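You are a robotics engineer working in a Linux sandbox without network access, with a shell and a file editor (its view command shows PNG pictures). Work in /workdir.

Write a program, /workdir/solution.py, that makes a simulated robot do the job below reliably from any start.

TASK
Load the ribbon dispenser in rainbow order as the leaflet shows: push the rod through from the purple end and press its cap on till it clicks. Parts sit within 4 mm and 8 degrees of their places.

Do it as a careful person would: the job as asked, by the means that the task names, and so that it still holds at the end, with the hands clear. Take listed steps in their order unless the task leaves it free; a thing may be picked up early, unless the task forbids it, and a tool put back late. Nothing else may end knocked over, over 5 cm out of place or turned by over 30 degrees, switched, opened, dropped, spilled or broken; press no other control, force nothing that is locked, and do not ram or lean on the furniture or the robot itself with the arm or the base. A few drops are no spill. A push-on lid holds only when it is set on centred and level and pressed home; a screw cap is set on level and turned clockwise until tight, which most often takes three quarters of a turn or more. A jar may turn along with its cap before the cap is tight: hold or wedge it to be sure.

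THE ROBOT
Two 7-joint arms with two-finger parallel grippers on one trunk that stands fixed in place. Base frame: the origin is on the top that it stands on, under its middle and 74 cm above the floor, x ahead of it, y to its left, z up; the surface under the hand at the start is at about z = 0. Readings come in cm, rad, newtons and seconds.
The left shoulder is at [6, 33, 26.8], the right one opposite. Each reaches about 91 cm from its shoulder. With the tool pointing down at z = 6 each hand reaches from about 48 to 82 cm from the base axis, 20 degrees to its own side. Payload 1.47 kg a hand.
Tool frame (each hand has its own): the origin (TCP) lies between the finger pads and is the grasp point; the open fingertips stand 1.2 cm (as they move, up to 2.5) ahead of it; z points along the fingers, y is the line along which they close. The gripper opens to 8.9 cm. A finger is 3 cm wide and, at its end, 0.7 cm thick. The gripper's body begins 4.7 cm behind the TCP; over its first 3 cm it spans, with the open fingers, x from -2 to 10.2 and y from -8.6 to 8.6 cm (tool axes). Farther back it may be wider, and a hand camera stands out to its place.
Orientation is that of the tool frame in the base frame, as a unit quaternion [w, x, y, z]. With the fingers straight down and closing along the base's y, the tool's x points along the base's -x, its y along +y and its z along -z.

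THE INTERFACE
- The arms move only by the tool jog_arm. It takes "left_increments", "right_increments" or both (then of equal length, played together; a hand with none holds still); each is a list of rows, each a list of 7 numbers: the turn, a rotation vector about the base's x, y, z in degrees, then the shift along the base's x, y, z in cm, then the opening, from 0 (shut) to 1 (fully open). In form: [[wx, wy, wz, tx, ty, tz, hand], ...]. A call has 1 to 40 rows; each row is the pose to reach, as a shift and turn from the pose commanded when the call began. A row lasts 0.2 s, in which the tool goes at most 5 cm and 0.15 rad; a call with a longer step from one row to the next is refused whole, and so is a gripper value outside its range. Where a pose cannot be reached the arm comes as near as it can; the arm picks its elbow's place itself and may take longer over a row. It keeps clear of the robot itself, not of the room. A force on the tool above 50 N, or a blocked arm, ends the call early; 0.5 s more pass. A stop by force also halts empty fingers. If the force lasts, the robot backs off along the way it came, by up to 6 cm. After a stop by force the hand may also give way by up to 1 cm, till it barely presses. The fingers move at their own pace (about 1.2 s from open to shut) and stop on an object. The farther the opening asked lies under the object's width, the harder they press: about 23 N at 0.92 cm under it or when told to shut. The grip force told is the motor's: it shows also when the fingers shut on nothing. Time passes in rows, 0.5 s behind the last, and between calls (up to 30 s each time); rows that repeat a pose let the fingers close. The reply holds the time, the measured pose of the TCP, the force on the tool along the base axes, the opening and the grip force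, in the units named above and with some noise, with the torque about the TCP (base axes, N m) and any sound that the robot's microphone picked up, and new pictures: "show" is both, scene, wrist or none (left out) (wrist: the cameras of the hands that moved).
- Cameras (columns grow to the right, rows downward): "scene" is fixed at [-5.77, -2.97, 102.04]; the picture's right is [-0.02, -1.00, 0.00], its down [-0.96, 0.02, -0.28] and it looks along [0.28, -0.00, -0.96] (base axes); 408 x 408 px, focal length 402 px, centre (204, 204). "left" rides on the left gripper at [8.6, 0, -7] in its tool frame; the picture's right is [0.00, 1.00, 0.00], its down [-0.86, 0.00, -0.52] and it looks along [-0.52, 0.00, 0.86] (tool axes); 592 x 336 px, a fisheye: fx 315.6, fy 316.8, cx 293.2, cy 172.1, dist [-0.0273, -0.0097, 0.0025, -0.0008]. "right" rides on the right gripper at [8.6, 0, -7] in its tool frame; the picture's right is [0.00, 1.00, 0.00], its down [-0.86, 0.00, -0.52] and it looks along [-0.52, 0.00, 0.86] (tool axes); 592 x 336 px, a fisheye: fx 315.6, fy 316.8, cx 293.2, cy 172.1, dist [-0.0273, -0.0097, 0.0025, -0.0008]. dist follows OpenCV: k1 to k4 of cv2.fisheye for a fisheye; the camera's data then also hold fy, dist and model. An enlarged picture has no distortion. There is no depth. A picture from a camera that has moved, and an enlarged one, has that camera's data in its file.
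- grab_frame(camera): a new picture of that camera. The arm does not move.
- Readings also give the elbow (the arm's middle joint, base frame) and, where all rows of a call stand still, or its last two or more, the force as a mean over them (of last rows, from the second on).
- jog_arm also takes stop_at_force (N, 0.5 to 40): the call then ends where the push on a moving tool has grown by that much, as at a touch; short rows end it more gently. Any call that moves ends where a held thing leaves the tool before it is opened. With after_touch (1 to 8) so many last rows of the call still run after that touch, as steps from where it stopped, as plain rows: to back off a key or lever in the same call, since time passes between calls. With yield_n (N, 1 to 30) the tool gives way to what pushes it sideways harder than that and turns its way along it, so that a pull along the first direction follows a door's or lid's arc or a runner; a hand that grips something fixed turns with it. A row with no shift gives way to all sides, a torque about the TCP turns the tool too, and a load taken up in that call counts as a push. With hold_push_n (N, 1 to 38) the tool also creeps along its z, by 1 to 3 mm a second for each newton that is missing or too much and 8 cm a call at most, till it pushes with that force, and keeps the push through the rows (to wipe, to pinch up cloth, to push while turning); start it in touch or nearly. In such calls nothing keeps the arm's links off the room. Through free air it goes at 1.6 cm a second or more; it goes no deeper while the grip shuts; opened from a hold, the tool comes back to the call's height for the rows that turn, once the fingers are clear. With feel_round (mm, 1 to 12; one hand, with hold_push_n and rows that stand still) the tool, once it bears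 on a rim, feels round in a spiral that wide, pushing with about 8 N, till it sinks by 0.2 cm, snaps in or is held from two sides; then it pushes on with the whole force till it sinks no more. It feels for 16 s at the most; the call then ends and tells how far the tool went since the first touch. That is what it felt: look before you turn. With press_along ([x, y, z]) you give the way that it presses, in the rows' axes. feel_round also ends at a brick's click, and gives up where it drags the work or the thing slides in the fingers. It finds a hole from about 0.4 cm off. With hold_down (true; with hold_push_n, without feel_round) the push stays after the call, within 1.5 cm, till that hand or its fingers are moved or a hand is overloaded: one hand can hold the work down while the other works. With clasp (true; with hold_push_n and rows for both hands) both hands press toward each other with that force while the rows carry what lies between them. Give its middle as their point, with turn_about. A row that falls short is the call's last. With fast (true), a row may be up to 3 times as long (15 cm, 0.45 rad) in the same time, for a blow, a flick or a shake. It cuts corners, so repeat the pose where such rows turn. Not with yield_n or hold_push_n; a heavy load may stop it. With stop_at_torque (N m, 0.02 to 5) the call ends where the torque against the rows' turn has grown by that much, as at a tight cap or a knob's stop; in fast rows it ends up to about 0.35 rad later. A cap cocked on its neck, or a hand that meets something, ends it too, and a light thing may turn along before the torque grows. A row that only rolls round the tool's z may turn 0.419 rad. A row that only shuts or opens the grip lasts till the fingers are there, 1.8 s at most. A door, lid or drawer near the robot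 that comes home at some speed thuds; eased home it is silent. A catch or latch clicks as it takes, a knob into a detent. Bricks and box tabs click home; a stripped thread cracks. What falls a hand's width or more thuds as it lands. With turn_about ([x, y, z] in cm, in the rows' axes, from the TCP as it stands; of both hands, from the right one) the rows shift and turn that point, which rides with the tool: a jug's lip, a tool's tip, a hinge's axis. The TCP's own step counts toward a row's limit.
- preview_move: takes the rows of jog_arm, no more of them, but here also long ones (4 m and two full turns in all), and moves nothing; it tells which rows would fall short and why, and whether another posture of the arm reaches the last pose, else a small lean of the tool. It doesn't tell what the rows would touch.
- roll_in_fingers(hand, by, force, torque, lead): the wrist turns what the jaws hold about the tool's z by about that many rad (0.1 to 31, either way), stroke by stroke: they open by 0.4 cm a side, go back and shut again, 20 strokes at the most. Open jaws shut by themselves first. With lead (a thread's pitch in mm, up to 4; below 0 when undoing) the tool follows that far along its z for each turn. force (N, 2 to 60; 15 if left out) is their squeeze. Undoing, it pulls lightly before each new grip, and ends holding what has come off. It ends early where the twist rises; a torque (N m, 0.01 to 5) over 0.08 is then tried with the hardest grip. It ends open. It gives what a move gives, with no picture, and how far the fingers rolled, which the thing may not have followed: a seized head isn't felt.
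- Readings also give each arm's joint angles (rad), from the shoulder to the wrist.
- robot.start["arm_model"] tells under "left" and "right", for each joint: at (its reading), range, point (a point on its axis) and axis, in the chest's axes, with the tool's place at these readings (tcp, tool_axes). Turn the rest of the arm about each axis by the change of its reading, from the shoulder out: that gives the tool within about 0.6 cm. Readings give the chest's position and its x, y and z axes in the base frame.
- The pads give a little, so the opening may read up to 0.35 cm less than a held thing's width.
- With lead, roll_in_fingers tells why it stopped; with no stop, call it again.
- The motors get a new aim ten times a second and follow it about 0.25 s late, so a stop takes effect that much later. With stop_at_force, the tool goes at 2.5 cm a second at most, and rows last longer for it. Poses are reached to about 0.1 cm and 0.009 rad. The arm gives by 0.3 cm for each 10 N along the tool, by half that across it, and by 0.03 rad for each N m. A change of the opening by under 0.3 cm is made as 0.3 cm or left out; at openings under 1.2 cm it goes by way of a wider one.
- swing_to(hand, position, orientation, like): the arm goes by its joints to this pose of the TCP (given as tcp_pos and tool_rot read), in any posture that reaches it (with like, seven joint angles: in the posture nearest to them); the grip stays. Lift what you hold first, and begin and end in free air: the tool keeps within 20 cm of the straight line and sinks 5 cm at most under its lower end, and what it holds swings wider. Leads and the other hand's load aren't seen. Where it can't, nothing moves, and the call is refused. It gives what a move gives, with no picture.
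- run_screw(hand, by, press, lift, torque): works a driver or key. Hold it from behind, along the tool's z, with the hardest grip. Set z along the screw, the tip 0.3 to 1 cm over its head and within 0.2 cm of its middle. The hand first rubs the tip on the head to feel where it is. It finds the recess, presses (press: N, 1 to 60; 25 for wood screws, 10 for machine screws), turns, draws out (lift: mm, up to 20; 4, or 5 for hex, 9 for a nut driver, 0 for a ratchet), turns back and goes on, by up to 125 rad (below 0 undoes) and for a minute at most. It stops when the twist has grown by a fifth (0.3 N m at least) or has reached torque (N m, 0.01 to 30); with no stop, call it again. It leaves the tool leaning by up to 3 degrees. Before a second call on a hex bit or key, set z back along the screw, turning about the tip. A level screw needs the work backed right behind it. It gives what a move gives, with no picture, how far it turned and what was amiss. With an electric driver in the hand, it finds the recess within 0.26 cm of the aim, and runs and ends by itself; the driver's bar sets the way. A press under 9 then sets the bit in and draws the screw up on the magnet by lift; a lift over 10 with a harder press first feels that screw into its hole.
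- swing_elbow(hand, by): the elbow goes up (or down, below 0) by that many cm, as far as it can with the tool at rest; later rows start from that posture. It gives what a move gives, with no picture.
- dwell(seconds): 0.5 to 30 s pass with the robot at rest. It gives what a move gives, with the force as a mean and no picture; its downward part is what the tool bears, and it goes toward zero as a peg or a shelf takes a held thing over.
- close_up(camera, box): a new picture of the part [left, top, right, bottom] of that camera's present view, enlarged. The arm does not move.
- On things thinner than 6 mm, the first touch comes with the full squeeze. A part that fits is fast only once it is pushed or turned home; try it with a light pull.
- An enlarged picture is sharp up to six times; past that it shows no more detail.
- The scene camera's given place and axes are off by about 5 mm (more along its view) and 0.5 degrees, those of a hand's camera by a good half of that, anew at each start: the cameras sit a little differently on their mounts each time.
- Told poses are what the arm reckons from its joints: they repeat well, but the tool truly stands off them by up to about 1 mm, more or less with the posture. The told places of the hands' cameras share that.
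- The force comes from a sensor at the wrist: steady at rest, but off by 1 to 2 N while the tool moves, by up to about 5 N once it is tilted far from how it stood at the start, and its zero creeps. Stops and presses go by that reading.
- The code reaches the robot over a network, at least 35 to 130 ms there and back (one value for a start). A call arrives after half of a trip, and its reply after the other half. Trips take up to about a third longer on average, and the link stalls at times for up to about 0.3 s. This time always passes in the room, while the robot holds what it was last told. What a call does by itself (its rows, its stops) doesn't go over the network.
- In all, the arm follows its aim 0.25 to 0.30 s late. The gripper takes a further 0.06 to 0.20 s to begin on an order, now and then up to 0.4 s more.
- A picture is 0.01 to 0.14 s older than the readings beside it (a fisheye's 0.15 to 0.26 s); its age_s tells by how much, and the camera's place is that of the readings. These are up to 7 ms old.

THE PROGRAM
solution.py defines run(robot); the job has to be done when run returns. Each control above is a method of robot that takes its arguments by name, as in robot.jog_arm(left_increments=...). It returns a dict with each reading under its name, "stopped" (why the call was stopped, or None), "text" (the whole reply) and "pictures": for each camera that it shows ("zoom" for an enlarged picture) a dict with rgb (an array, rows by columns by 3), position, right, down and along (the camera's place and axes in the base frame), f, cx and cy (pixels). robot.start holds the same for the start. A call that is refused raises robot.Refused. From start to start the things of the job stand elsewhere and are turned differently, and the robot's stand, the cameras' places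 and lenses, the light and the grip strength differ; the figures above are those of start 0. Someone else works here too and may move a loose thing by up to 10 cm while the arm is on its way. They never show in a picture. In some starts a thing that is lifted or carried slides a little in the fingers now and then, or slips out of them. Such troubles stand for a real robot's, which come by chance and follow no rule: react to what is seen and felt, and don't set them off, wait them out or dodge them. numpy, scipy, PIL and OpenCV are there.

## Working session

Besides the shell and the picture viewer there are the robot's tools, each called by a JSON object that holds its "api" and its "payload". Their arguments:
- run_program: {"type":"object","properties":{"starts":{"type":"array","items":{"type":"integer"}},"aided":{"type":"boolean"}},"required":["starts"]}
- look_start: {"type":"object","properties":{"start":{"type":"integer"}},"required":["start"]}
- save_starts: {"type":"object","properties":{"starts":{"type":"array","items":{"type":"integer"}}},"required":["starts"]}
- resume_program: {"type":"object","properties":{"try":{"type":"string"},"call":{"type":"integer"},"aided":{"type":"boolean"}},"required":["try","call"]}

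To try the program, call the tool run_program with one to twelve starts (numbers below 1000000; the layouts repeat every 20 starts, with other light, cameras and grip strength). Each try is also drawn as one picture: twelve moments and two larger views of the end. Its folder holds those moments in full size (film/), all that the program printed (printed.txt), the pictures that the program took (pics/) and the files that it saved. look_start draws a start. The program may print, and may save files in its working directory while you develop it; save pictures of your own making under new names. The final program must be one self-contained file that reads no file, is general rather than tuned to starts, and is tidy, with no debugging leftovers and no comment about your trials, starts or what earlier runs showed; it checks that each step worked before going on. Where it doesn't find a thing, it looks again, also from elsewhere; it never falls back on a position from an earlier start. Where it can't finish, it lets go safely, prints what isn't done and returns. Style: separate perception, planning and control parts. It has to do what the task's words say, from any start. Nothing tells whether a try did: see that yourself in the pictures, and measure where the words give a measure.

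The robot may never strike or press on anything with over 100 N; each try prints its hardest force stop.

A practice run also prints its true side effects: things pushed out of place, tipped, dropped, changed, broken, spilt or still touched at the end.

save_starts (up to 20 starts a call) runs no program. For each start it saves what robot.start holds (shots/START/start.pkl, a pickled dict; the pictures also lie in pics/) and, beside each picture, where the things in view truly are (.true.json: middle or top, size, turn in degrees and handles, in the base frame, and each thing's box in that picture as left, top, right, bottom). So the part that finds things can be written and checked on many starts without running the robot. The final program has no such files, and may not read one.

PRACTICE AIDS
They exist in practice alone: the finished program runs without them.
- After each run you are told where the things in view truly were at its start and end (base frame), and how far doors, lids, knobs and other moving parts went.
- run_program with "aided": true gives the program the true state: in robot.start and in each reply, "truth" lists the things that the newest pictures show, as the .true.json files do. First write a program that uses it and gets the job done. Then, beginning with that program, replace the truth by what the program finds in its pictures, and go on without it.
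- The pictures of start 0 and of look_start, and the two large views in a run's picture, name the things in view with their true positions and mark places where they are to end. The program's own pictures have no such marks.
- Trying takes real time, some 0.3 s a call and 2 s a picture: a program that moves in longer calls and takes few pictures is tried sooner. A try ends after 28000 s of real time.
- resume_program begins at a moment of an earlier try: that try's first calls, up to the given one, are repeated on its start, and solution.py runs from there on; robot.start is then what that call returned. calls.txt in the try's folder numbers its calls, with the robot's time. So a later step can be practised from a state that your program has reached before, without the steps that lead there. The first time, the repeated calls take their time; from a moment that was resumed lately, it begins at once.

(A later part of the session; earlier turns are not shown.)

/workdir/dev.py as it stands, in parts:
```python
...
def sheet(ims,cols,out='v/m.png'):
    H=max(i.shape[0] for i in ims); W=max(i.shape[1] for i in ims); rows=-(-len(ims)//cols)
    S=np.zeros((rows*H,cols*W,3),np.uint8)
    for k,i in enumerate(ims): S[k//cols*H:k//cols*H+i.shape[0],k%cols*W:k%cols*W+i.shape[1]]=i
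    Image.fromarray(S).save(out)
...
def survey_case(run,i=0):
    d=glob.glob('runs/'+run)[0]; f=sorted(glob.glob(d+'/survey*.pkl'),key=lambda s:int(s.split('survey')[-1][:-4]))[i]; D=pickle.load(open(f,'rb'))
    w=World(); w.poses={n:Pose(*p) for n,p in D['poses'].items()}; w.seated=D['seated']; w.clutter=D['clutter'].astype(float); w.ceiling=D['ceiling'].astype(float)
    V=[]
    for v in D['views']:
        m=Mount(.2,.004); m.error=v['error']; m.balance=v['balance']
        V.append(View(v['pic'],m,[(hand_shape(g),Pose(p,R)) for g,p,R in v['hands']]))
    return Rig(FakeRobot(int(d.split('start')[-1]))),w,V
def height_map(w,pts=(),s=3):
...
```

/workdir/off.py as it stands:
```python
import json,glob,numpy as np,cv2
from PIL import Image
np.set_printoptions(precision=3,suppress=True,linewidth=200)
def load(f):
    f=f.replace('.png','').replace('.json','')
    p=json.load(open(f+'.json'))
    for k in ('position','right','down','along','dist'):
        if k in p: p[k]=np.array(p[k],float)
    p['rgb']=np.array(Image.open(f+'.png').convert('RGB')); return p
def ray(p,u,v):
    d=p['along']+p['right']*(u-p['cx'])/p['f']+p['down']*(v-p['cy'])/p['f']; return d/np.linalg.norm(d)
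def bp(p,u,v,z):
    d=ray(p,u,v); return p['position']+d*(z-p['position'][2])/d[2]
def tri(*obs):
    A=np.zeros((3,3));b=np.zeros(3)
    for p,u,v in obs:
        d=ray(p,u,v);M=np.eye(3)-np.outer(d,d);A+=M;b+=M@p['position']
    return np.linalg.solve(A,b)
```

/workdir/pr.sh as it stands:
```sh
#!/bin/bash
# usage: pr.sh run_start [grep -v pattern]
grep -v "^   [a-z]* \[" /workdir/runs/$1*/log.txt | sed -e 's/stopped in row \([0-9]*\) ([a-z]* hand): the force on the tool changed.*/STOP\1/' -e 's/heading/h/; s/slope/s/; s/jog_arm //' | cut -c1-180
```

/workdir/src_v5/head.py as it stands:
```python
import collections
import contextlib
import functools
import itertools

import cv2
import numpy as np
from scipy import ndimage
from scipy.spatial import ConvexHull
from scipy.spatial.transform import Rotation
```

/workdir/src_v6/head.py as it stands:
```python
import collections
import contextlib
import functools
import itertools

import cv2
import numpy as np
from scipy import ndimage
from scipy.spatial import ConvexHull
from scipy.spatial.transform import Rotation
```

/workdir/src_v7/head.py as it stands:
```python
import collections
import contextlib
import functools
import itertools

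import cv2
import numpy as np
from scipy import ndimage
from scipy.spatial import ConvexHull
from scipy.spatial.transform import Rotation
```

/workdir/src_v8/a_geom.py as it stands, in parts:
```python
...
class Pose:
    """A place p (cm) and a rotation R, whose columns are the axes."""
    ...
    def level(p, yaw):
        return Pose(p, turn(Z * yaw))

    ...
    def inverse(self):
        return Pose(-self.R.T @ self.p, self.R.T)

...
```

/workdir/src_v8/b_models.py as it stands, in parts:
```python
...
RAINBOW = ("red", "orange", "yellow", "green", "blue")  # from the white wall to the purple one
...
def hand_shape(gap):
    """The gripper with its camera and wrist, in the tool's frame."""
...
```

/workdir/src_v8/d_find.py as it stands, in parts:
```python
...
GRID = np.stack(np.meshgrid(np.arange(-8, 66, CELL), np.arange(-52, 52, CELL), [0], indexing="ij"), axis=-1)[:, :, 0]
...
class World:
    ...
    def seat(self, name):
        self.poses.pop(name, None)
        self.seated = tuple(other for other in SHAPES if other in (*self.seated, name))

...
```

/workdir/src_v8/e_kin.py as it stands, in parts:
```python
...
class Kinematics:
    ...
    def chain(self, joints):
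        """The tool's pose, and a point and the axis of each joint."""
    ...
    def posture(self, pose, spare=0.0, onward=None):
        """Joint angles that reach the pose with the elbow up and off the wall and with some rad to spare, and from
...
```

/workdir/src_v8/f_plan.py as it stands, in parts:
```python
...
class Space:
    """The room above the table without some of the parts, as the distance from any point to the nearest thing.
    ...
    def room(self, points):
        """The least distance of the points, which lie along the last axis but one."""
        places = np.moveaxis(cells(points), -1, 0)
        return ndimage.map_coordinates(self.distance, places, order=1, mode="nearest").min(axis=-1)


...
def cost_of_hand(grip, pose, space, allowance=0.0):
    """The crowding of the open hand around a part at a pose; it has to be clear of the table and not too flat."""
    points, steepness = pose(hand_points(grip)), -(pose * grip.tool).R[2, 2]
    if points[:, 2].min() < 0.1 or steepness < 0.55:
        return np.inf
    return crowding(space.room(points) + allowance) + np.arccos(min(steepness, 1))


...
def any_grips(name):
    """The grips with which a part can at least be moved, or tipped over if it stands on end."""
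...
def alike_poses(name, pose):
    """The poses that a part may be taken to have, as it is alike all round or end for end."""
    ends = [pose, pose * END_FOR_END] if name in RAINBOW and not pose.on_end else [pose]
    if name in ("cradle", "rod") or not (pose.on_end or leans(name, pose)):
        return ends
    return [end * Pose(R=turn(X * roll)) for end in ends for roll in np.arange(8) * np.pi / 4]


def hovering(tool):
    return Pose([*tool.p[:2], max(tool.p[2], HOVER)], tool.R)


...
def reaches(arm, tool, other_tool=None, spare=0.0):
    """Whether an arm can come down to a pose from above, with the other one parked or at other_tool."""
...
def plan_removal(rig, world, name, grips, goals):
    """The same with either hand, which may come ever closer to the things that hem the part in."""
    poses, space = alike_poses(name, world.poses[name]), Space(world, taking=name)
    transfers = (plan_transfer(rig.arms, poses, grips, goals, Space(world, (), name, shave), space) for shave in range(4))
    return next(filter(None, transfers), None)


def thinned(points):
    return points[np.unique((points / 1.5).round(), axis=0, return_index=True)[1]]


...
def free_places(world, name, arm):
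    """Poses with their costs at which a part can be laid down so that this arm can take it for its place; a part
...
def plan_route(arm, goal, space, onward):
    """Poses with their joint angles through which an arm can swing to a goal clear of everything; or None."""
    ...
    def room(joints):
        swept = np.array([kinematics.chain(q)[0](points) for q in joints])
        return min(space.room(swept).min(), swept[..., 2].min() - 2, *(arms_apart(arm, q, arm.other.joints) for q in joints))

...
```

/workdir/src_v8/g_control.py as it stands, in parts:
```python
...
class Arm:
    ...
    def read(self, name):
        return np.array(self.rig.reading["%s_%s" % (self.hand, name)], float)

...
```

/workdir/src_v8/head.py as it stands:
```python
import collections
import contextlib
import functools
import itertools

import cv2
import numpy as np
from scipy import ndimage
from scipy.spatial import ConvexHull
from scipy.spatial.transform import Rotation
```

View /workdir/v/m.png

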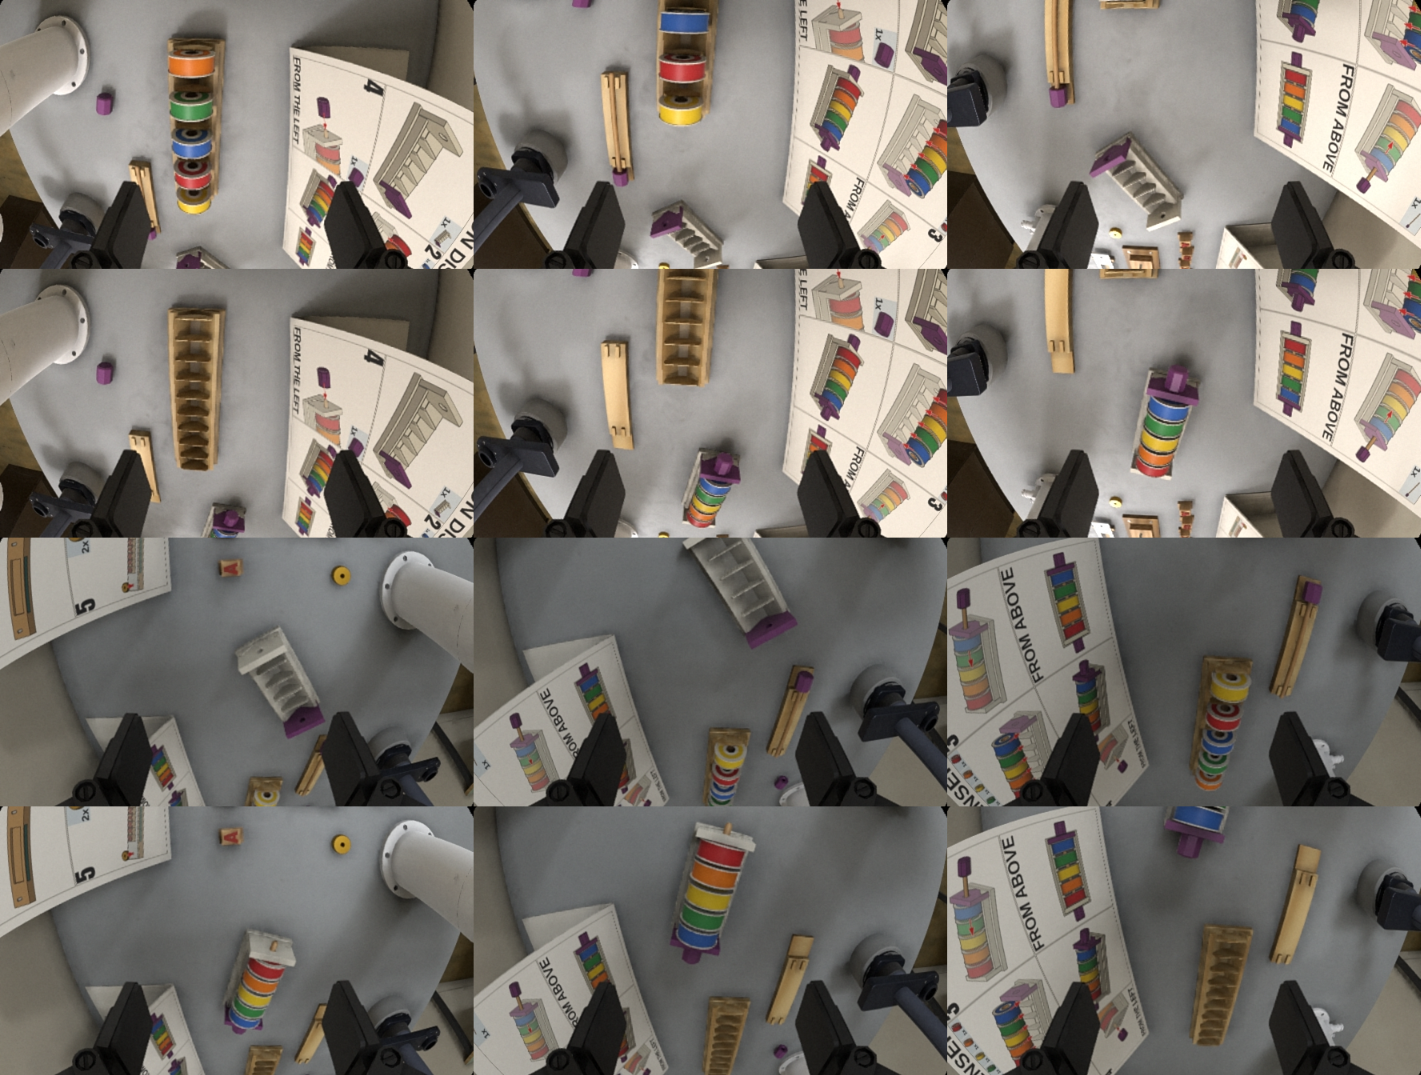

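```bash
cd /workdir; cat dev.py | head -60; cat q13.py; python3 - <<'E'
import json,glob
f=glob.glob('/workdir/shots/9/pics/*scene*.true.json'); print(f)
for t in json.load(open(f[0])) if isinstance(json.load(open(f[0])),list) else json.load(open(f[0])).get('things',[]):
    if 'leaf' in t['name']: print(t)
E
```

```text
import glob,re,sys,json,pickle,time
from off import load
SRC=[f for f in ['src/head.py']+sorted(glob.glob('src/?_*.py'))]
for f in SRC: exec(compile(open(f).read(),f,'exec'))
from PIL import Image
np.set_printoptions(precision=3,suppress=True,linewidth=200)
def truth(k):
    T={}
    for f in glob.glob('shots/%d/pics/*.true.json'%k):
        for t in json.load(open(f))['things']:
            if t['name']=='leaflet' and t['centre'][1]<-30: continue
            T[t['name']]=t
    P={}
    for n,t in T.items():
        c=np.array(t['centre']); y=np.radians(t['yaw'])
        if n=='dispenser cradle': P['cradle']=Pose.level([c[0],c[1],0],y)
        elif 'ribbon spool' in n: P[n.split()[0]]=Pose.level([c[0],c[1],4.22],y+np.pi/2)
        elif n=='wooden rod': P['rod']=Pose.level(c-7.9*np.array([np.cos(y),np.sin(y),0]),y)
        elif n=='purple end cap': P['cap']=Pose.level(c,y+np.pi)
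    return P,T
def overlay(view,bodies,scale=1,edges=()):
    im=np.ascontiguousarray(cv2.resize(np.clip(view.rgb*min(3,170/np.percentile(view.rgb,90)),0,255).astype(np.uint8),None,fx=scale,fy=scale,interpolation=cv2.INTER_CUBIC))
    for i,(shape,pose) in enumerate(bodies):
        e=Edges(view,shape,pose,[b for j,b in enumerate(bodies) if j!=i],1,False)
        for p in view.project(pose(e.points)): cv2.circle(im,tuple(np.round((p+0.5)*scale-0.5).astype(int).tolist()),1 if scale>1 else 0,(0,255,255),-1)
    for e in edges:
        for p,w in zip(e.found,e.weight):
            if w>0.2: cv2.circle(im,tuple(np.round((p+0.5)*scale-0.5).astype(int).tolist()),0,(255,0,0),-1)
    return im
def sheet(ims,cols,out='v/m.png'):
    H=max(i.shape[0] for i in ims); W=max(i.shape[1] for i in ims); rows=-(-len(ims)//cols)
    S=np.zeros((rows*H,cols*W,3),np.uint8)
    for k,i in enumerate(ims): S[k//cols*H:k//cols*H+i.shape[0],k%cols*W:k%cols*W+i.shape[1]]=i
    Image.fromarray(S).save(out)
def rundir(k,runs=('005','006','007')):
    for r in runs:
        g=glob.glob('runs/%s_start%d'%(r,k))
        if g: return g[0]
def survey_files(k):
    d=rundir(k)
    return sorted(glob.glob(d+'/pics/*_left.png'))[1:3+(k>11)]+sorted(glob.glob(d+'/pics/*_right.png'))[1:3+(k>11)]
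DEBUG=False; MERIT=[]
def survey_views(k):
    M=pickle.load(open('cal5.pkl','rb')); V=[]; mounts={}
    for f in survey_files(k):
        h='left' if 'left' in f else 'right'; p=load(f)
        if h not in mounts:
            m=mounts[h]=Mount(.2,.004); m.error=M[k,h]
            rgb=p['rgb'].reshape(-1,3)+1.0
            m.balance=(1/np.median(rgb/rgb.mean(1,keepdims=True),0)).astype(np.float32)
        v=View(p,mounts[h]); v.hands=[(hand_shape(8.9),v.told*HAND_CAMERA.inverse)]; V.append(v)
    return V
def err(name,pose,true):
    d=true.inverse(pose.p); a=np.degrees(wrap(pose.yaw-true.yaw))
    if name not in('cradle','rod','cap'): a=(a+90)%180-90
    return '%s %.2f/%.0f'%(name[:3],np.linalg.norm(d),a)
def fitcase(f):
    """views and data of one saved fit"""
    import os
    D=pickle.load(open(f,'rb')); d=os.path.dirname(f)
exec(open('dev.py').read())
_b=best_fit
def best_fit(name,*a):
    t=time.time(); r=_b(name,*a); LOG.append('%s%s %.2f'%(name[:3],'*' if a[5]==8 else '',r[0])+(' (%s %.0fs)'%(r[1],time.time()-t) if a[5]==8 else '')); return r
for a in sys.argv[1:]:
    run,i,name=a.split(':'); rig,w,V=survey_case(run,int(i)); LOG=[]; t=time.time(); w.survey(V)
    print(a,'%.0fs'%(time.time()-t),' '.join(LOG),w.missing,w.poses.get(name),flush=True)
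    if name in w.poses:
        t=time.time(); tr=plan_removal(rig,w,name,any_grips(name),free_places(w,name,rig.right))
        if tr:
            T=tr.pose*tr.grip.tool; G=tr.goal*tr.grip.tool
            print('  ',tr.arm.hand,'w',tr.grip.width,'take',T.p,T.R[:,2],'room %.2f'%Space(w,taking=name).room(tr.pose(hand_points(tr.grip))),'goal',tr.goal,G.R[:,2],'%.0fs'%(time.time()-t),flush=True)
        else: print('   no plan %.0fs'%(time.time()-t))
['/workdir/shots/9/pics/000_scene.true.json']
{'name': 'leaflet', 'centre': [51.2, 11.8, 13.3], 'size': [42.0, 19.3, 26.5], 'yaw': -85.0, 'tilt': 0, 'foot_top_z': [0.0, 26.5], 'box': [66, 43, 247, 186]}
```

```bash
cd /workdir; sed -n 60,120p dev.py; cat > q15.py <<'E'
exec(open('dev.py').read())
rig,w,V=survey_case('038_start109',1,True) if False else (None,None,None)
D=pickle.load(open('runs/038_start109/survey256.pkl','rb'))
C=D['clutter']
print('x:',GRID[90:145:4,0,0])
for j in range(70,180,3): print('%5.1f'%GRID[0,j,1],' '.join('%4.1f'%v for v in C[90:145:4,j]))
E
python3 q15.py
```

```text
    D=pickle.load(open(f,'rb')); d=os.path.dirname(f)
    calls=[int(l.split()[0]) for l in open(d+'/calls.txt') if 'close_up' in l]; pics=sorted(glob.glob(d+'/pics/*_zoom.png'),key=lambda s:int(os.path.basename(s).split('_')[0]))
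    V=[]; calls=calls[len(calls)-len(pics):]; off=int(os.environ.get('OFF',0))
    for v in D['views']:
        m=Mount(.2,.004); m.error=v['error']; m.balance=v['balance']
        V.append(View(load(pics[v['zoom'] if 'zoom' in v else calls.index(v['call']+off)]),m,[(hand_shape(g),Pose(p,R)) for g,p,R in v['hands']]))
    n=D['name']; D['V']=V; D['shape']=loaded_cradle(D['seated']) if n=='cradle' else SHAPES[n]
    sh=lambda m: loaded_cradle(D['seated']) if m=='cradle' else SHAPES[m]
    D['others']=[(sh(m),Pose(*p)) for m,p in D['loose'].items() if m!=n]+[(sh(m),Pose(p,R)) for m,p,R in D['loads'] if m!=n]
    key={'cradle':'dispenser cradle','rod':'wooden rod','cap':'purple end cap'}.get(n,n+' ribbon spool')
    D['true']=next((np.array(t['centre']) for t in D['truth'] if t['name']==key),None)
    D['pose']=Pose(*D['pose']); D['fit']=Pose(*D['fit'])
    return D
def run_views(d,nums):
    """survey views of a run; mounts from the finger close-ups"""
    d=glob.glob('runs/'+d+'*')[0]; V=[]; mounts={}
    files=sorted(glob.glob(d+'/pics/*.png'),key=lambda s:int(s.split('/')[-1].split('_')[0]))
    for i,f in enumerate(files):
        h=f.split('_')[-1][:-4]
        if h in('left','right') and h not in mounts and i+1<len(files) and 'zoom' in files[i+1]:
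            m=mounts[h]=Mount(.2,.004); rgb=load(f)['rgb'].reshape(-1,3)+1.0
            m.balance=(1/np.median(rgb/rgb.mean(1,keepdims=True),0)).astype(np.float32)
            calibrate(View(load(files[i+1]),m),View(load(f),m).told*HAND_CAMERA.inverse)
    for n in nums:
        f=glob.glob(d+'/pics/%03d_*.png'%n)[0]; v=View(load(f),mounts[f.split('_')[-1][:-4]])
        v.hands=[(hand_shape(8.9),v.told*HAND_CAMERA.inverse)]; V.append(v)
    return V
class FakeRobot:
    def __init__(s,k): s.start=pickle.load(open('shots/%d/start.pkl'%(k%20),'rb'))
def survey_case(run,i=0):
    d=glob.glob('runs/'+run)[0]; f=sorted(glob.glob(d+'/survey*.pkl'),key=lambda s:int(s.split('survey')[-1][:-4]))[i]; D=pickle.load(open(f,'rb'))
    w=World(); w.poses={n:Pose(*p) for n,p in D['poses'].items()}; w.seated=D['seated']; w.clutter=D['clutter'].astype(float); w.ceiling=D['ceiling'].astype(float)
    V=[]
    for v in D['views']:
        m=Mount(.2,.004); m.error=v['error']; m.balance=v['balance']
        V.append(View(v['pic'],m,[(hand_shape(g),Pose(p,R)) for g,p,R in v['hands']]))
    return Rig(FakeRobot(int(d.split('start')[-1]))),w,V
def height_map(w,pts=(),s=3):
    H=w.clutter; im=np.zeros(H.shape+(3,),np.uint8); im[H>0]=(np.clip(H[H>0]/20,0,1)[:,None]*[150,150,150]+[90,70,60])
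    col=dict(cradle=(255,255,255),red=(255,0,0),orange=(255,140,0),yellow=(255,255,0),green=(0,200,0),blue=(60,60,255),rod=(200,150,100),cap=(255,0,255))
    for x,y,r,h in FIXTURES: im[np.linalg.norm(GRID-[x,y,0],axis=-1)<r]=(0,120,120)
    for n,p in w.poses.items():
        for so in w.shape(n).solids: im[footprint(p(so.corners))]=col[n]
    im=cv2.resize(im,None,fx=s,fy=s,interpolation=cv2.INTER_NEAREST)
    for P in pts:
        for c in cells(np.asarray(P)): cv2.circle(im,(int(c[1]*s+1),int(c[0]*s+1)),1,(0,255,255),-1)
    return np.ascontiguousarray(im[::-1,::-1])
x: [37. 39. 41. 43. 45. 47. 49. 51. 53. 55. 57. 59. 61. 63.]
-17.0  0.0  0.0  0.0  0.0  0.0  0.0  0.0  0.0  0.0  0.0  0.0  0.0  0.0  0.0
-15.5  0.0  0.0  0.0  0.0  0.0  0.0  0.0  0.0  0.0  0.0  0.0  0.0  0.0  0.0
-14.0  0.0  0.0  0.0  0.0  0.0  0.0  0.0  0.0  0.0  0.0  0.0  0.0  0.0  0.0
-12.5  0.0  0.0  0.0  0.0  0.0  0.0  0.0  0.0  0.0  0.0  0.0  0.0  0.0  0.0
-11.0  0.0  0.0  0.0  0.0  0.0  0.0  0.0  0.0  0.0  0.0  0.0  0.0  0.0  0.0
 -9.5  0.0  0.0  0.0  0.0  3.6  7.2 10.8  0.0  0.0  0.0  0.0  0.0  0.0  0.0
 -8.0  0.0  0.0  0.0  0.0  3.6  7.2 10.8 14.4 18.0 21.6 25.2 28.8 32.4 36.0
 -6.5  0.0  0.0  0.0  0.0  3.6  7.2 10.8 14.4 18.0 21.6 25.2 28.8 32.4 36.0
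 -5.0  0.0  0.0  0.0  0.0  3.6  7.2 10.8 14.4 18.0 21.6 25.2 28.8 32.4 36.0
 -3.5  0.0  0.0  0.0  0.0  4.5  8.1 11.7 15.3 18.9 22.5 26.1 29.7 33.3 36.9
 -2.0  0.0  0.0  0.0  2.4  4.5  8.1 11.7 15.3 18.9 22.5 26.1 29.7 33.3 36.9
 -0.5  0.0  0.0  0.0  2.4  4.5  8.1 11.7 15.3 18.9 22.5 26.1 29.7 33.3 36.9
  1.0  0.0  0.0  0.0  2.4  5.4  9.0 12.6 16.2 19.8 23.4 27.0 30.6 34.2 37.8
  2.5  0.0  0.0  0.0  2.4  5.4  9.0 12.6 16.2 19.8 23.4 27.0 30.6 34.2 37.8
  4.0  0.0  0.0  0.0  2.4  5.4  9.0 12.6 16.2 19.8 23.4 27.0 30.6 34.2 37.8
  5.5  0.0  0.0  0.0  2.4  5.4  9.0 12.6 16.2 19.8 23.4 27.0 30.6 34.2 37.8
  7.0  0.0  0.0  0.0  2.7  6.3  9.9 13.5 17.1 20.7 24.3 27.9 31.5 35.1 38.7
  8.5  0.0  0.0  0.0  2.7  6.3  9.9 13.5 17.1 20.7 24.3 27.9 31.5 35.1 38.7
 10.0  0.0  0.0  0.0  2.7  6.3  9.9 13.5 17.1 20.7 24.3 27.9 31.5 35.1 38.7
 11.5  0.0  0.0  0.0  2.7  6.3  9.9 13.5 17.1 20.7 24.3 27.9 31.5 35.1 38.7
 13.0  0.0  0.0  0.0  3.6  7.2 10.8 14.4 18.0 21.6 25.2 28.8 32.4 36.0 39.6
 14.5  0.0  0.0  0.0  3.6  7.2 10.8 14.4 18.0 21.6 25.2 28.8 32.4 36.0 39.6
 16.0  0.0  0.0  0.0  4.5  8.1 11.7 15.3 18.9 22.5 26.1 29.7 33.3 36.9 40.5
 17.5  0.0  0.0  0.0  4.5  8.1 11.7 15.3 18.9 22.5 26.1 29.7 33.3 36.9 40.5
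 19.0  0.0  0.0  2.4  4.5  8.1 11.7 15.3 18.9 22.5 26.1 29.7 33.3 36.9 40.5
 20.5  0.0  0.0  2.4  4.5  8.1 11.7 15.3 18.9 22.5 26.1 29.7 33.3 36.9 40.5
 22.0  0.0  0.0  2.4  4.5  8.1 11.7 15.3 18.9 22.5 26.1 29.7 33.3 36.9 40.5
 23.5  0.0  0.0  2.4  4.5  8.1 11.7 15.3 18.9 22.5 26.1 29.7 33.3 36.9 40.5
 25.0  0.0  0.0  2.4  5.4  9.0 12.6 16.2 19.8 23.4 27.0 30.6 34.2 37.8 41.4
 26.5  0.0  0.0  2.4  5.4  9.0 12.6 16.2 19.8 23.4 27.0 30.6 34.2 37.8 41.4
 28.0  0.0  0.0  2.4  5.4  9.0 12.6 16.2 19.8 23.4 27.0 30.6 34.2 37.8 41.4
 29.5  0.0  0.0  2.7  6.3  9.9 13.5 17.1 20.7 24.3 27.9 31.5 35.1 38.7 42.3
 31.0  0.0  0.0  2.7  6.3  9.9 13.5 17.1 20.7 24.3 27.9 31.5 35.1 38.7 42.3
 32.5  0.0  0.0  2.7  6.3  9.9 13.5 17.1 20.7 24.3 27.9 31.5 35.1 38.7 42.3
 34.0  0.0  0.0  0.0  6.3  9.9 13.5 17.1 20.7 24.3 27.9 31.5 35.1 38.7 42.3
 35.5  0.0  0.0  0.0  0.0  0.0  0.0 13.5 17.1 20.7 24.3 27.9 31.5 35.1 38.7
 37.0  0.0  0.0  0.0  0.0  0.0  0.0  0.0  8.1 11.7 15.3 18.9 22.5 26.1 29.7
```

```bash
cd /workdir; cat > q15.py <<'E'
exec(open('dev.py').read())
rig,w,V=survey_case('038_start109',1)
class A(Arm):
    pose=None; joints=None; gap=8.9
for a in rig.arms:
    a.__class__=A; a.pose=a.aim=a.kinematics.parked; a.joints=a.kinematics.parked_joints
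tr=plan_removal(rig,w,'cap',any_grips('cap'),free_places(w,'cap',rig.right))
T=hovering(tr.pose*tr.grip.tool); print(tr.arm.hand,T,T.R)
arm=tr.arm; sp=Space(w)
route=plan_route(arm,T,sp,None); print(route)
pts=thinned(hand_shape(8.9).points)
leaf=Pose.level([51.2,11.8,0],np.radians(5))
for q in np.linspace(arm.joints,route[-1][1],31):
    P,pp,_=arm.kinematics.chain(q); L=leaf.inverse(P(pts))
    inside=np.maximum.reduce([np.abs(L[:,1])-21,(L[:,2]-(L[:,0]+9.65)*1.73)/2,L[:,2]-26.5])
    print(P,P.R[:,2],'room %.1f true %.1f'%(sp.room(P(pts)),inside.min()),pp[3],pp[6])
E
python3 q15.py
```

```text
right [13.31 22.90 12.50] heading -101.8 slope -35.3 [[-0.167 -0.979  0.118]
 [-0.799  0.205  0.566]
 [-0.578  0.    -0.816]]
[([13.31 22.90 12.50] heading -101.8 slope -35.3, array([ 1.321,  0.254,  0.   ,  2.29 , -0.934, -0.031, -2.243]))]
[44.00 -38.00 32.00] heading -90.0 slope 0.0 [ 0. -0. -1.] room 4.0 true 22.4 [  1.661 -32.43   56.267] [ 44.005 -38.006  46.98 ]
[45.22 -36.93 31.36] heading -79.8 slope 2.0 [ 0.018 -0.032 -0.999] room 2.9 true 20.5 [  2.205 -32.688  56.346] [ 44.952 -36.456  46.331]
[46.41 -35.70 30.74] heading -69.4 slope 4.1 [ 0.04  -0.061 -0.997] room 2.1 true 18.3 [  2.765 -32.892  56.415] [ 45.814 -34.796  45.682]
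[47.55 -34.33 30.14] heading -58.9 slope 6.2 [ 0.065 -0.087 -0.994] room 1.6 true 16.4 [  3.336 -33.041  56.472] [ 46.582 -33.029  45.031]
[48.63 -32.79 29.55] heading -48.3 slope 8.2 [ 0.093 -0.109 -0.99 ] room 0.3 true 15.2 [  3.913 -33.135  56.518] [ 47.244 -31.162  44.378]
[49.63 -31.11 28.98] heading -37.4 slope 10.1 [ 0.123 -0.127 -0.984] room -0.3 true 13.2 [  4.492 -33.173  56.553] [ 47.792 -29.2    43.721]
[50.53 -29.27 28.41] heading -26.4 slope 11.7 [ 0.155 -0.141 -0.978] room -0.2 true 10.6 [  5.069 -33.155  56.577] [ 48.215 -27.151  43.059]
[51.32 -27.28 27.85] heading -15.1 slope 12.9 [ 0.189 -0.15  -0.97 ] room -0.3 true 9.1 [  5.64  -33.081  56.59 ] [ 48.504 -25.024  42.392]
[51.99 -25.14 27.30] heading -3.7 slope 13.6 [ 0.223 -0.154 -0.962] room 0.8 true 8.0 [  6.2   -32.953  56.592] [ 48.649 -22.827  41.717]
[52.51 -22.87 26.75] heading 7.8 slope 13.9 [ 0.259 -0.153 -0.954] room 1.5 true 7.0 [  6.746 -32.772  56.582] [ 48.644 -20.573  41.034]
[52.87 -20.48 26.19] heading 19.4 slope 13.6 [ 0.294 -0.147 -0.945] room 1.5 true 5.5 [  7.273 -32.538  56.562] [ 48.479 -18.272  40.343]
[53.05 -17.97 25.63] heading 31.1 slope 12.7 [ 0.328 -0.135 -0.935] room 0.9 true 4.4 [  7.778 -32.253  56.53 ] [ 48.148 -15.937  39.642]
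[53.04 -15.36 25.07] heading 42.6 slope 11.3 [ 0.36  -0.118 -0.925] room -0.0 true 4.6 [  8.256 -31.919  56.488] [ 47.645 -13.583  38.931]
[52.82 -12.66 24.49] heading 54.1 slope 9.4 [ 0.39  -0.095 -0.916] room 0.6 true 4.7 [  8.703 -31.538  56.434] [ 46.967 -11.224  38.209]
[52.37 -9.90 23.91] heading 65.5 slope 7.0 [ 0.418 -0.068 -0.906] room 1.8 true 1.9 [  9.117 -31.113  56.369] [46.109 -8.876 37.475]
[51.69 -7.10 23.31] heading 76.7 slope 4.2 [ 0.442 -0.036 -0.896] room -0.2 true 0.4 [  9.494 -30.645  56.294] [45.071 -6.553 36.731]
[50.77 -4.28 22.69] heading 87.9 slope 1.1 [ 0.462  0.    -0.887] room -0.2 true 0.7 [  9.831 -30.138  56.207] [43.851 -4.274 35.975]
[49.60 -1.45 22.06] heading 98.9 slope -2.2 [ 0.477  0.04  -0.878] room 0.5 true 1.4 [ 10.124 -29.595  56.109] [42.451 -2.054 35.208]
[48.17 1.34 21.41] heading 110.0 slope -5.8 [ 0.487  0.084 -0.87 ] room 1.3 true 2.2 [ 10.371 -29.019  56.001] [40.875  0.09  34.43 ]
[46.48 4.08 20.74] heading 121.1 slope -9.4 [ 0.491  0.129 -0.862] room 2.4 true 3.2 [ 10.57  -28.414  55.881] [39.126  2.14  33.642]
[44.54 6.73 20.05] heading 132.3 slope -13.1 [ 0.489  0.177 -0.854] room 3.9 true 4.6 [ 10.717 -27.783  55.751] [37.211  4.081 32.846]
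[42.34 9.27 19.35] heading 143.7 slope -16.6 [ 0.48   0.225 -0.848] room 5.6 true 6.4 [ 10.812 -27.13   55.61 ] [35.14   5.896 32.041]
[39.89 11.68 18.62] heading 155.3 slope -20.1 [ 0.465  0.274 -0.842] room 7.5 true 8.5 [ 10.852 -26.458  55.458] [32.921  7.57  31.23 ]
[37.21 13.92 17.89] heading 167.2 slope -23.3 [ 0.443  0.322 -0.837] room 9.5 true 10.2 [ 10.836 -25.773  55.296] [30.565  9.088 30.413]
[34.30 15.96 17.14] heading 179.3 slope -26.3 [ 0.415  0.369 -0.832] room 10.8 true 11.5 [ 10.762 -25.078  55.123] [28.088 10.438 29.594]
[31.19 17.79 16.37] heading -168.1 slope -28.9 [ 0.38   0.412 -0.828] room 9.8 true 13.1 [ 10.63  -24.377  54.939] [25.501 11.606 28.773]
[27.89 19.38 15.60] heading -155.3 slope -31.1 [ 0.338  0.453 -0.825] room 8.8 true 14.9 [ 10.439 -23.675  54.745] [22.823 12.583 27.952]
[24.43 20.70 14.82] heading -142.2 slope -32.8 [ 0.291  0.489 -0.822] room 5.5 true 17.1 [ 10.19  -22.976  54.541] [20.07  13.359 27.134]
[20.83 21.74 14.05] heading -128.8 slope -34.1 [ 0.238  0.521 -0.82 ] room 2.8 true 19.5 [  9.881 -22.284  54.326] [17.259 13.928 26.322]
[17.11 22.48 13.27] heading -115.4 slope -34.9 [ 0.18   0.546 -0.818] room 1.2 true 22.1 [  9.513 -21.603  54.101] [14.41  14.283 25.517]
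[13.31 22.90 12.50] heading -101.8 slope -35.3 [ 0.118  0.566 -0.816] room -0.2 true 24.7 [  9.087 -20.939  53.865] [11.542 14.422 24.722]
```

```bash
cd /workdir; ./pr.sh 038_start100 | grep -v "^  fit" | awk 'NR<30 || /Trouble/ {p=1} {print}' | sed -n '1,22p;/insert_rod/,$p'
```

```text
#32 cpu8 survey 6
  seated () missing []
#32 cpu32 place_cradle 
#32 cpu59 approach cradle right c1.0 -> [42.00 6.00 0.00] h 105.0 s 0.0
   #40 t83 right p[ 10.95 -10.29   3.55] f[ 0.  -0.2  0.1] gap 7.60  
#44 cpu62 lay_down right 
   #45 t93 swing_to right p[34.5   1.77 15.25] f[ 2.7 -3.4 -2. ] gap 4.80 stopped (right hand): the held thing left the tool; the commanded pose is now th 
Trouble: the right hand was stopped (right hand): the held thing left the tool; the commanded pose is now the measured one.
#45 cpu62 put_back right
#71 cpu66 survey 6
  seated () missing []
#71 cpu86 place_cradle 
#71 cpu125 approach cradle left c0.0 -> [38.00 8.00 0.00] h 105.0 s 0.0
   #79 t172 left p[30.11  6.58  3.62] f[-0.1 -0.2  0.2] gap 7.60  
#83 cpu129 lay_down left 
   #87 t186 left p[37.96  8.02  4.46] f[-0.2  0.3 -3.8] gap 6.00  
   #88 t189 left p[38.03  7.98  3.65] f[ 0.2 -0.1 -2.9] gap 6.00 STOP11
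#88 cpu131 let_go left
#91 cpu132 load_spool red
#91 cpu133 approach red right c0.0 -> [39.40 2.99 4.21] h 105.0 s -0.0
   #101 t213 right p[ 40.24 -20.48   5.43] f[0.2 0.  0.3] gap 6.96  
   #113 t228 right p[38.93  4.23  8.27] f[0.2 0.  0.1] gap 5.32  
#223 cpu170 insert_rod 
#223 cpu171 approach rod left c0.0 -> [31.23 33.08 4.30] h -75.0 s -0.4
   #233 t406 left p[ 21.89 -26.33   3.72] f[-0.1  0.3  0.4] gap 3.96  
   #245 t427 left p[30.94 33.62  5.73] f[0.  0.1 0.3] gap 2.40  
  like red [0.9]
  like orange [0.78]
  like yellow [0.82]
  like green [0.76]
  like blue [0.75]
   #261 t446 right p[40.38 -1.43  5.14] f[-0.2 -0.2  0.2] gap 2.96  
   #262 t448 right p[40.29 -0.84  5.16] f[ 0.  -0.2  0.1] gap 2.96  
   #263 t456 left p[35.71 16.55  5.92] f[-2.2  4.4  1.4] gap 2.40  
#264 cpu178 let_go left
#269 cpu179 press_cap 
Trouble: no hand can take the cap.
#297 cpu190 survey 6
  seated ('red', 'orange', 'yellow', 'green', 'blue', 'rod') missing []
#297 cpu229 place_cradle 
#297 cpu229 press_cap 
#297 cpu232 approach cap right c0.0 -> [26.00 2.00 1.30] h 90.0 s -90.0
   #306 t553 right p[49.45 -0.31  2.71] f[0.3 0.  0.3] gap 4.04  
#310 cpu234 lay_down right 
   #314 t568 right p[25.93  1.98  3.3 ] f[0.3 0.  0.3] gap 2.40  
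   #315 t569 right p[25.96  1.97  3.16] f[0.2 0.1 0.5] gap 2.40 STOP5
#315 cpu235 let_go right
#318 cpu238 approach cap left c0.0 -> [30.00 4.00 1.21] h 30.0 s 0.0
   #328 t594 left p[24.72  3.33  3.34] f[-0.4 -0.2  0.4] gap 4.00  
#332 cpu241 lay_down left 
#332 OPEN [24.73 3.38 12.50] h 134.8 s -35.1
#333 OPEN [28.23 2.98 12.50] h 29.8 s 54.9
Trouble: swing_to was refused: it found no way there; nothing moved.
#333 cpu242 put_back left
#333 cpu242 lay_down left 
   #337 t613 left p[24.69  3.35  4.2 ] f[-0.4 -0.1  0.3] gap 2.40  
   #338 t615 left p[24.69  3.35  3.32] f[-0.4  0.   0.3] gap 2.40 STOP11
#338 cpu243 let_go left
#367 cpu248 survey 6
  seated ('red', 'orange', 'yellow', 'green', 'blue', 'rod') missing []
#367 cpu277 place_cradle 
#367 cpu285 approach cradle left c0.0 -> [36.00 14.00 0.00] h 90.0 s 0.0
   #375 t698 left p[38.24  7.54  3.54] f[-0.2  0.2  0.2] gap 7.56  
#379 cpu289 lay_down left 
   #383 t715 left p[35.99 13.97  4.36] f[-0.1  0.2 -4.7] gap 6.00  
   #384 t718 left p[35.96 14.    3.61] f[ 0.   0.2 -5. ] gap 6.00 STOP10
#384 cpu292 let_go left
#387 cpu292 press_cap 
#387 cpu296 approach cap left c0.0 -> [28.00 2.00 1.21] h 30.0 s 0.0
   #395 t738 left p[24.64  3.41  3.27] f[-0.2  0.1  0.1] gap 3.96  
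#399 cpu297 lay_down left 
#399 OPEN [24.68 3.42 12.50] h 134.6 s -35.1
   #400 t746 left p[25.47  1.93 12.62] f[-0.2  0.1  0.1] gap 2.40 stopped in row 3 (left hand): the arm was blocked; the commanded pose is now the 
Trouble: the left hand was stopped in row 3 (left hand): the arm was blocked; the commanded pose is now the measured one.
#400 cpu297 put_back left
#400 cpu297 lay_down left 
#400 OPEN [25.47 1.93 12.62] h 134.6 s -30.2
#401 OPEN [24.60 3.43 12.50] h 134.5 s -35.0
#401 cpu300 lay_down left 
   #405 t759 left p[22.07 10.12  4.33] f[-0.1  0.1  0. ] gap 2.40  
   #406 t762 left p[22.07 10.1   3.55] f[-0.3  0.5  0.8] gap 2.40 STOP10
#406 cpu301 let_go left
#435 cpu305 survey 6
  seated ('red', 'orange', 'yellow', 'green', 'blue', 'rod') missing []
#435 cpu331 place_cradle 
#435 cpu340 approach cradle left c0.0 -> [34.00 12.00 0.00] h 90.0 s 0.0
   #443 t843 left p[35.94 14.01  3.47] f[-0.2  0.3  0. ] gap 7.56  
#447 cpu344 lay_down left 
   #451 t860 left p[33.97 12.05  4.28] f[-0.2  0.1 -4.7] gap 6.00  
   #452 t863 left p[33.99 12.06  3.55] f[ 0.   0.1 -4.9] gap 6.00 STOP12
#452 cpu348 let_go left
#455 cpu348 press_cap 
#455 cpu353 approach cap right c0.0 -> [44.00 0.00 1.20] h 105.0 s 0.0
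   #465 t888 right p[20.19 12.02  3.23] f[ 0.3  0.3 -0.2] gap 4.04  
#469 cpu356 lay_down right 
   #474 t904 right p[44.5  -1.97  3.81] f[0.9 0.4 2.5] gap 2.40  
   #475 t907 right p[44.49 -1.98  3.13] f[1.  0.5 2.9] gap 2.40 STOP9
#475 cpu357 let_go right
#478 cpu358 approach cap right c0.0 -> [34.10 0.44 4.23] h 90.0 s -0.2
   #486 t926 right p[44.1  -0.87  2.88] f[0.2 0.  0.3] gap 4.00  
   #499 t945 left p[34.   24.53  5.7 ] f[-0.2  0.   0.2] gap 0.00  
   #500 t947 left p[34.06 23.47  5.71] f[-0.1  0.1  0.2] gap 0.00  
   #503 t953 right p[33.91 -0.29  5.88] f[ 0.  -0.1  0.3] gap 2.40  
   #506 t959 right p[33.95  2.69  5.9 ] f[ 0.2 -1.2  0.3] gap 2.40  
   #507 both [34.06 23.48  5.72] f[-0.1  4.2  1.2] [33.98  2.69  5.83] f[ 0.1 -3.9  0.7]  
   #508 both [34.02 23.42  5.73] f[0.1 8.4 1.6] [34.    2.66  5.82] f[-0.1 -7.2  1.2]  
   #509 both [34.   23.42  5.73] f[ 1.4 11.   1.4] [34.02  2.66  5.76] f[-0.1 -9.3  1.7]  
   #510 both [34.   23.39  5.73] f[ 2.1 15.4  2. ] [33.98  2.71  5.8 ] f[ -1.  -12.8   4.2] {'heard': 'snap'} 
   #511 both [34.02 23.39  5.74] f[0.3 0.9 0.3] [33.97  2.68  5.78] f[-0.3 -1.1  0. ]  
#512 cpu362 let_go right
The dispenser is loaded.
```

View /workdir/runs/038_start100/film.png

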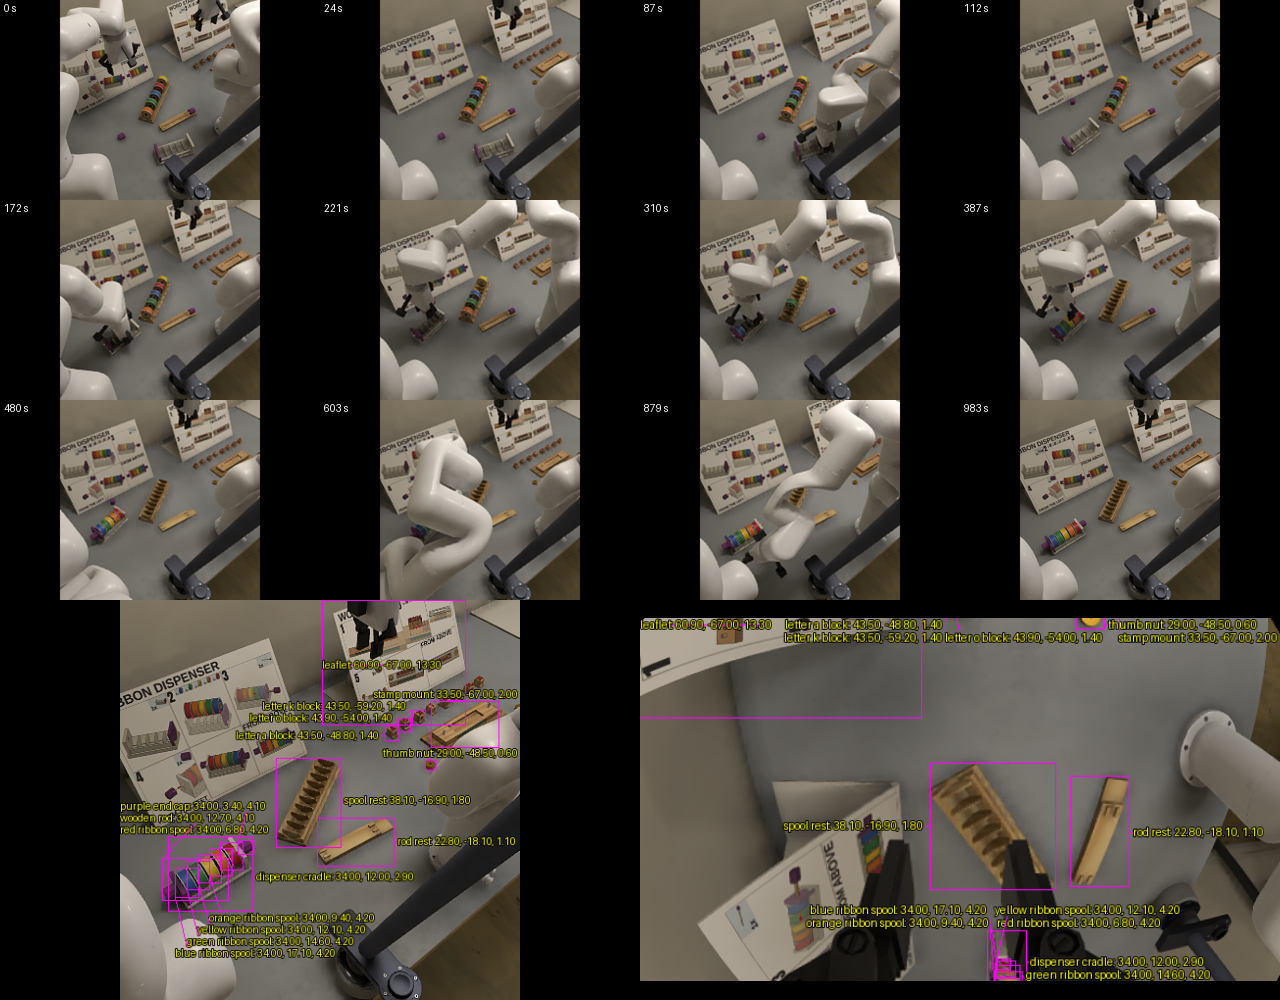

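```bash
cd /workdir; cat > q15.py <<'E'
exec(open('dev.py').read())
ims=[]
for run,i,j in (('038_start109',0,1),('038_start100',1,2)):
    rig,w,V=survey_case(run,i); rig,w2,V=survey_case(run,j)
    print(run,w.poses['cap'],w2.poses['cap'])
    for n in (*RAINBOW,'rod'): w.seat(n)
    w.poses['cradle']=w2.poses['cradle']
    for W in (w,w2):
        for shave in range(4):
            sp=Space(W,(),'cap',shave); ok=[]
            for pose in alike_poses('cap',W.poses['cap']):
                for g in any_grips('cap'):
                    c=cost_of_hand(g,pose,sp)
                    if np.isfinite(c):
                        for a in rig.arms:
                            if reaches(a,pose*g.tool): ok.append((a.hand,g.width,round(float(c),2),round(float(np.degrees(np.arccos(-(pose*g.tool).R[2,2])))),round(float(a.kinematics.posture(pose*g.tool)[5]),2)))
            print(shave,len(ok),sorted(ok,key=lambda o:o[2])[:5])
        print('places',len(free_places(W,'cap',rig.right)))
        ims.append(height_map(W,s=2))
sheet(ims,2)
E
python3 q15.py
```

```text
038_start109 [13.70 24.64 0.95] heading -104.9 slope -0.2 [13.67 24.63 0.99] heading -101.8 slope -0.3
0 0 []
1 0 []
2 0 []
3 0 []
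places 180
0 2 [('right', 2.41, 2.07, 35, -0.36), ('right', 2.41, 2.26, 45, -0.65)]
1 2 [('right', 2.41, 2.07, 35, -0.36), ('right', 2.41, 2.26, 45, -0.65)]
2 2 [('right', 2.41, 2.07, 35, -0.36), ('right', 2.41, 2.26, 45, -0.65)]
3 2 [('right', 2.41, 2.07, 35, -0.36), ('right', 2.41, 2.26, 45, -0.65)]
places 180
038_start100 [49.64 -0.45 1.03] heading 49.0 slope -89.4 [49.69 -0.41 1.08] heading 50.4 slope -89.4
0 0 []
1 0 []
2 0 []
3 0 []
places 180
0 6 [('left', 2.41, 1.21, 1, 0.68), ('right', 2.41, 1.21, 1, 0.65), ('left', 2.41, 1.21, 1, 0.68), ('right', 2.41, 1.21, 1, 0.65), ('left', 2.41, 1.59, 20, 0.23)]
1 6 [('left', 2.41, 0.75, 1, 0.68), ('right', 2.41, 0.75, 1, 0.65), ('left', 2.41, 0.75, 1, 0.68), ('right', 2.41, 0.75, 1, 0.65), ('left', 2.41, 1.15, 20, 0.23)]
2 16 [('left', 2.41, 0.72, 1, 0.68), ('right', 2.41, 0.72, 1, 0.65), ('left', 2.41, 0.72, 1, 0.68), ('right', 2.41, 0.72, 1, 0.65), ('left', 2.41, 1.15, 20, 0.23)]
3 16 [('left', 2.41, 0.72, 1, 0.68), ('right', 2.41, 0.72, 1, 0.65), ('left', 2.41, 0.72, 1, 0.68), ('right', 2.41, 0.72, 1, 0.65), ('left', 2.41, 1.15, 20, 0.23)]
places 180
```

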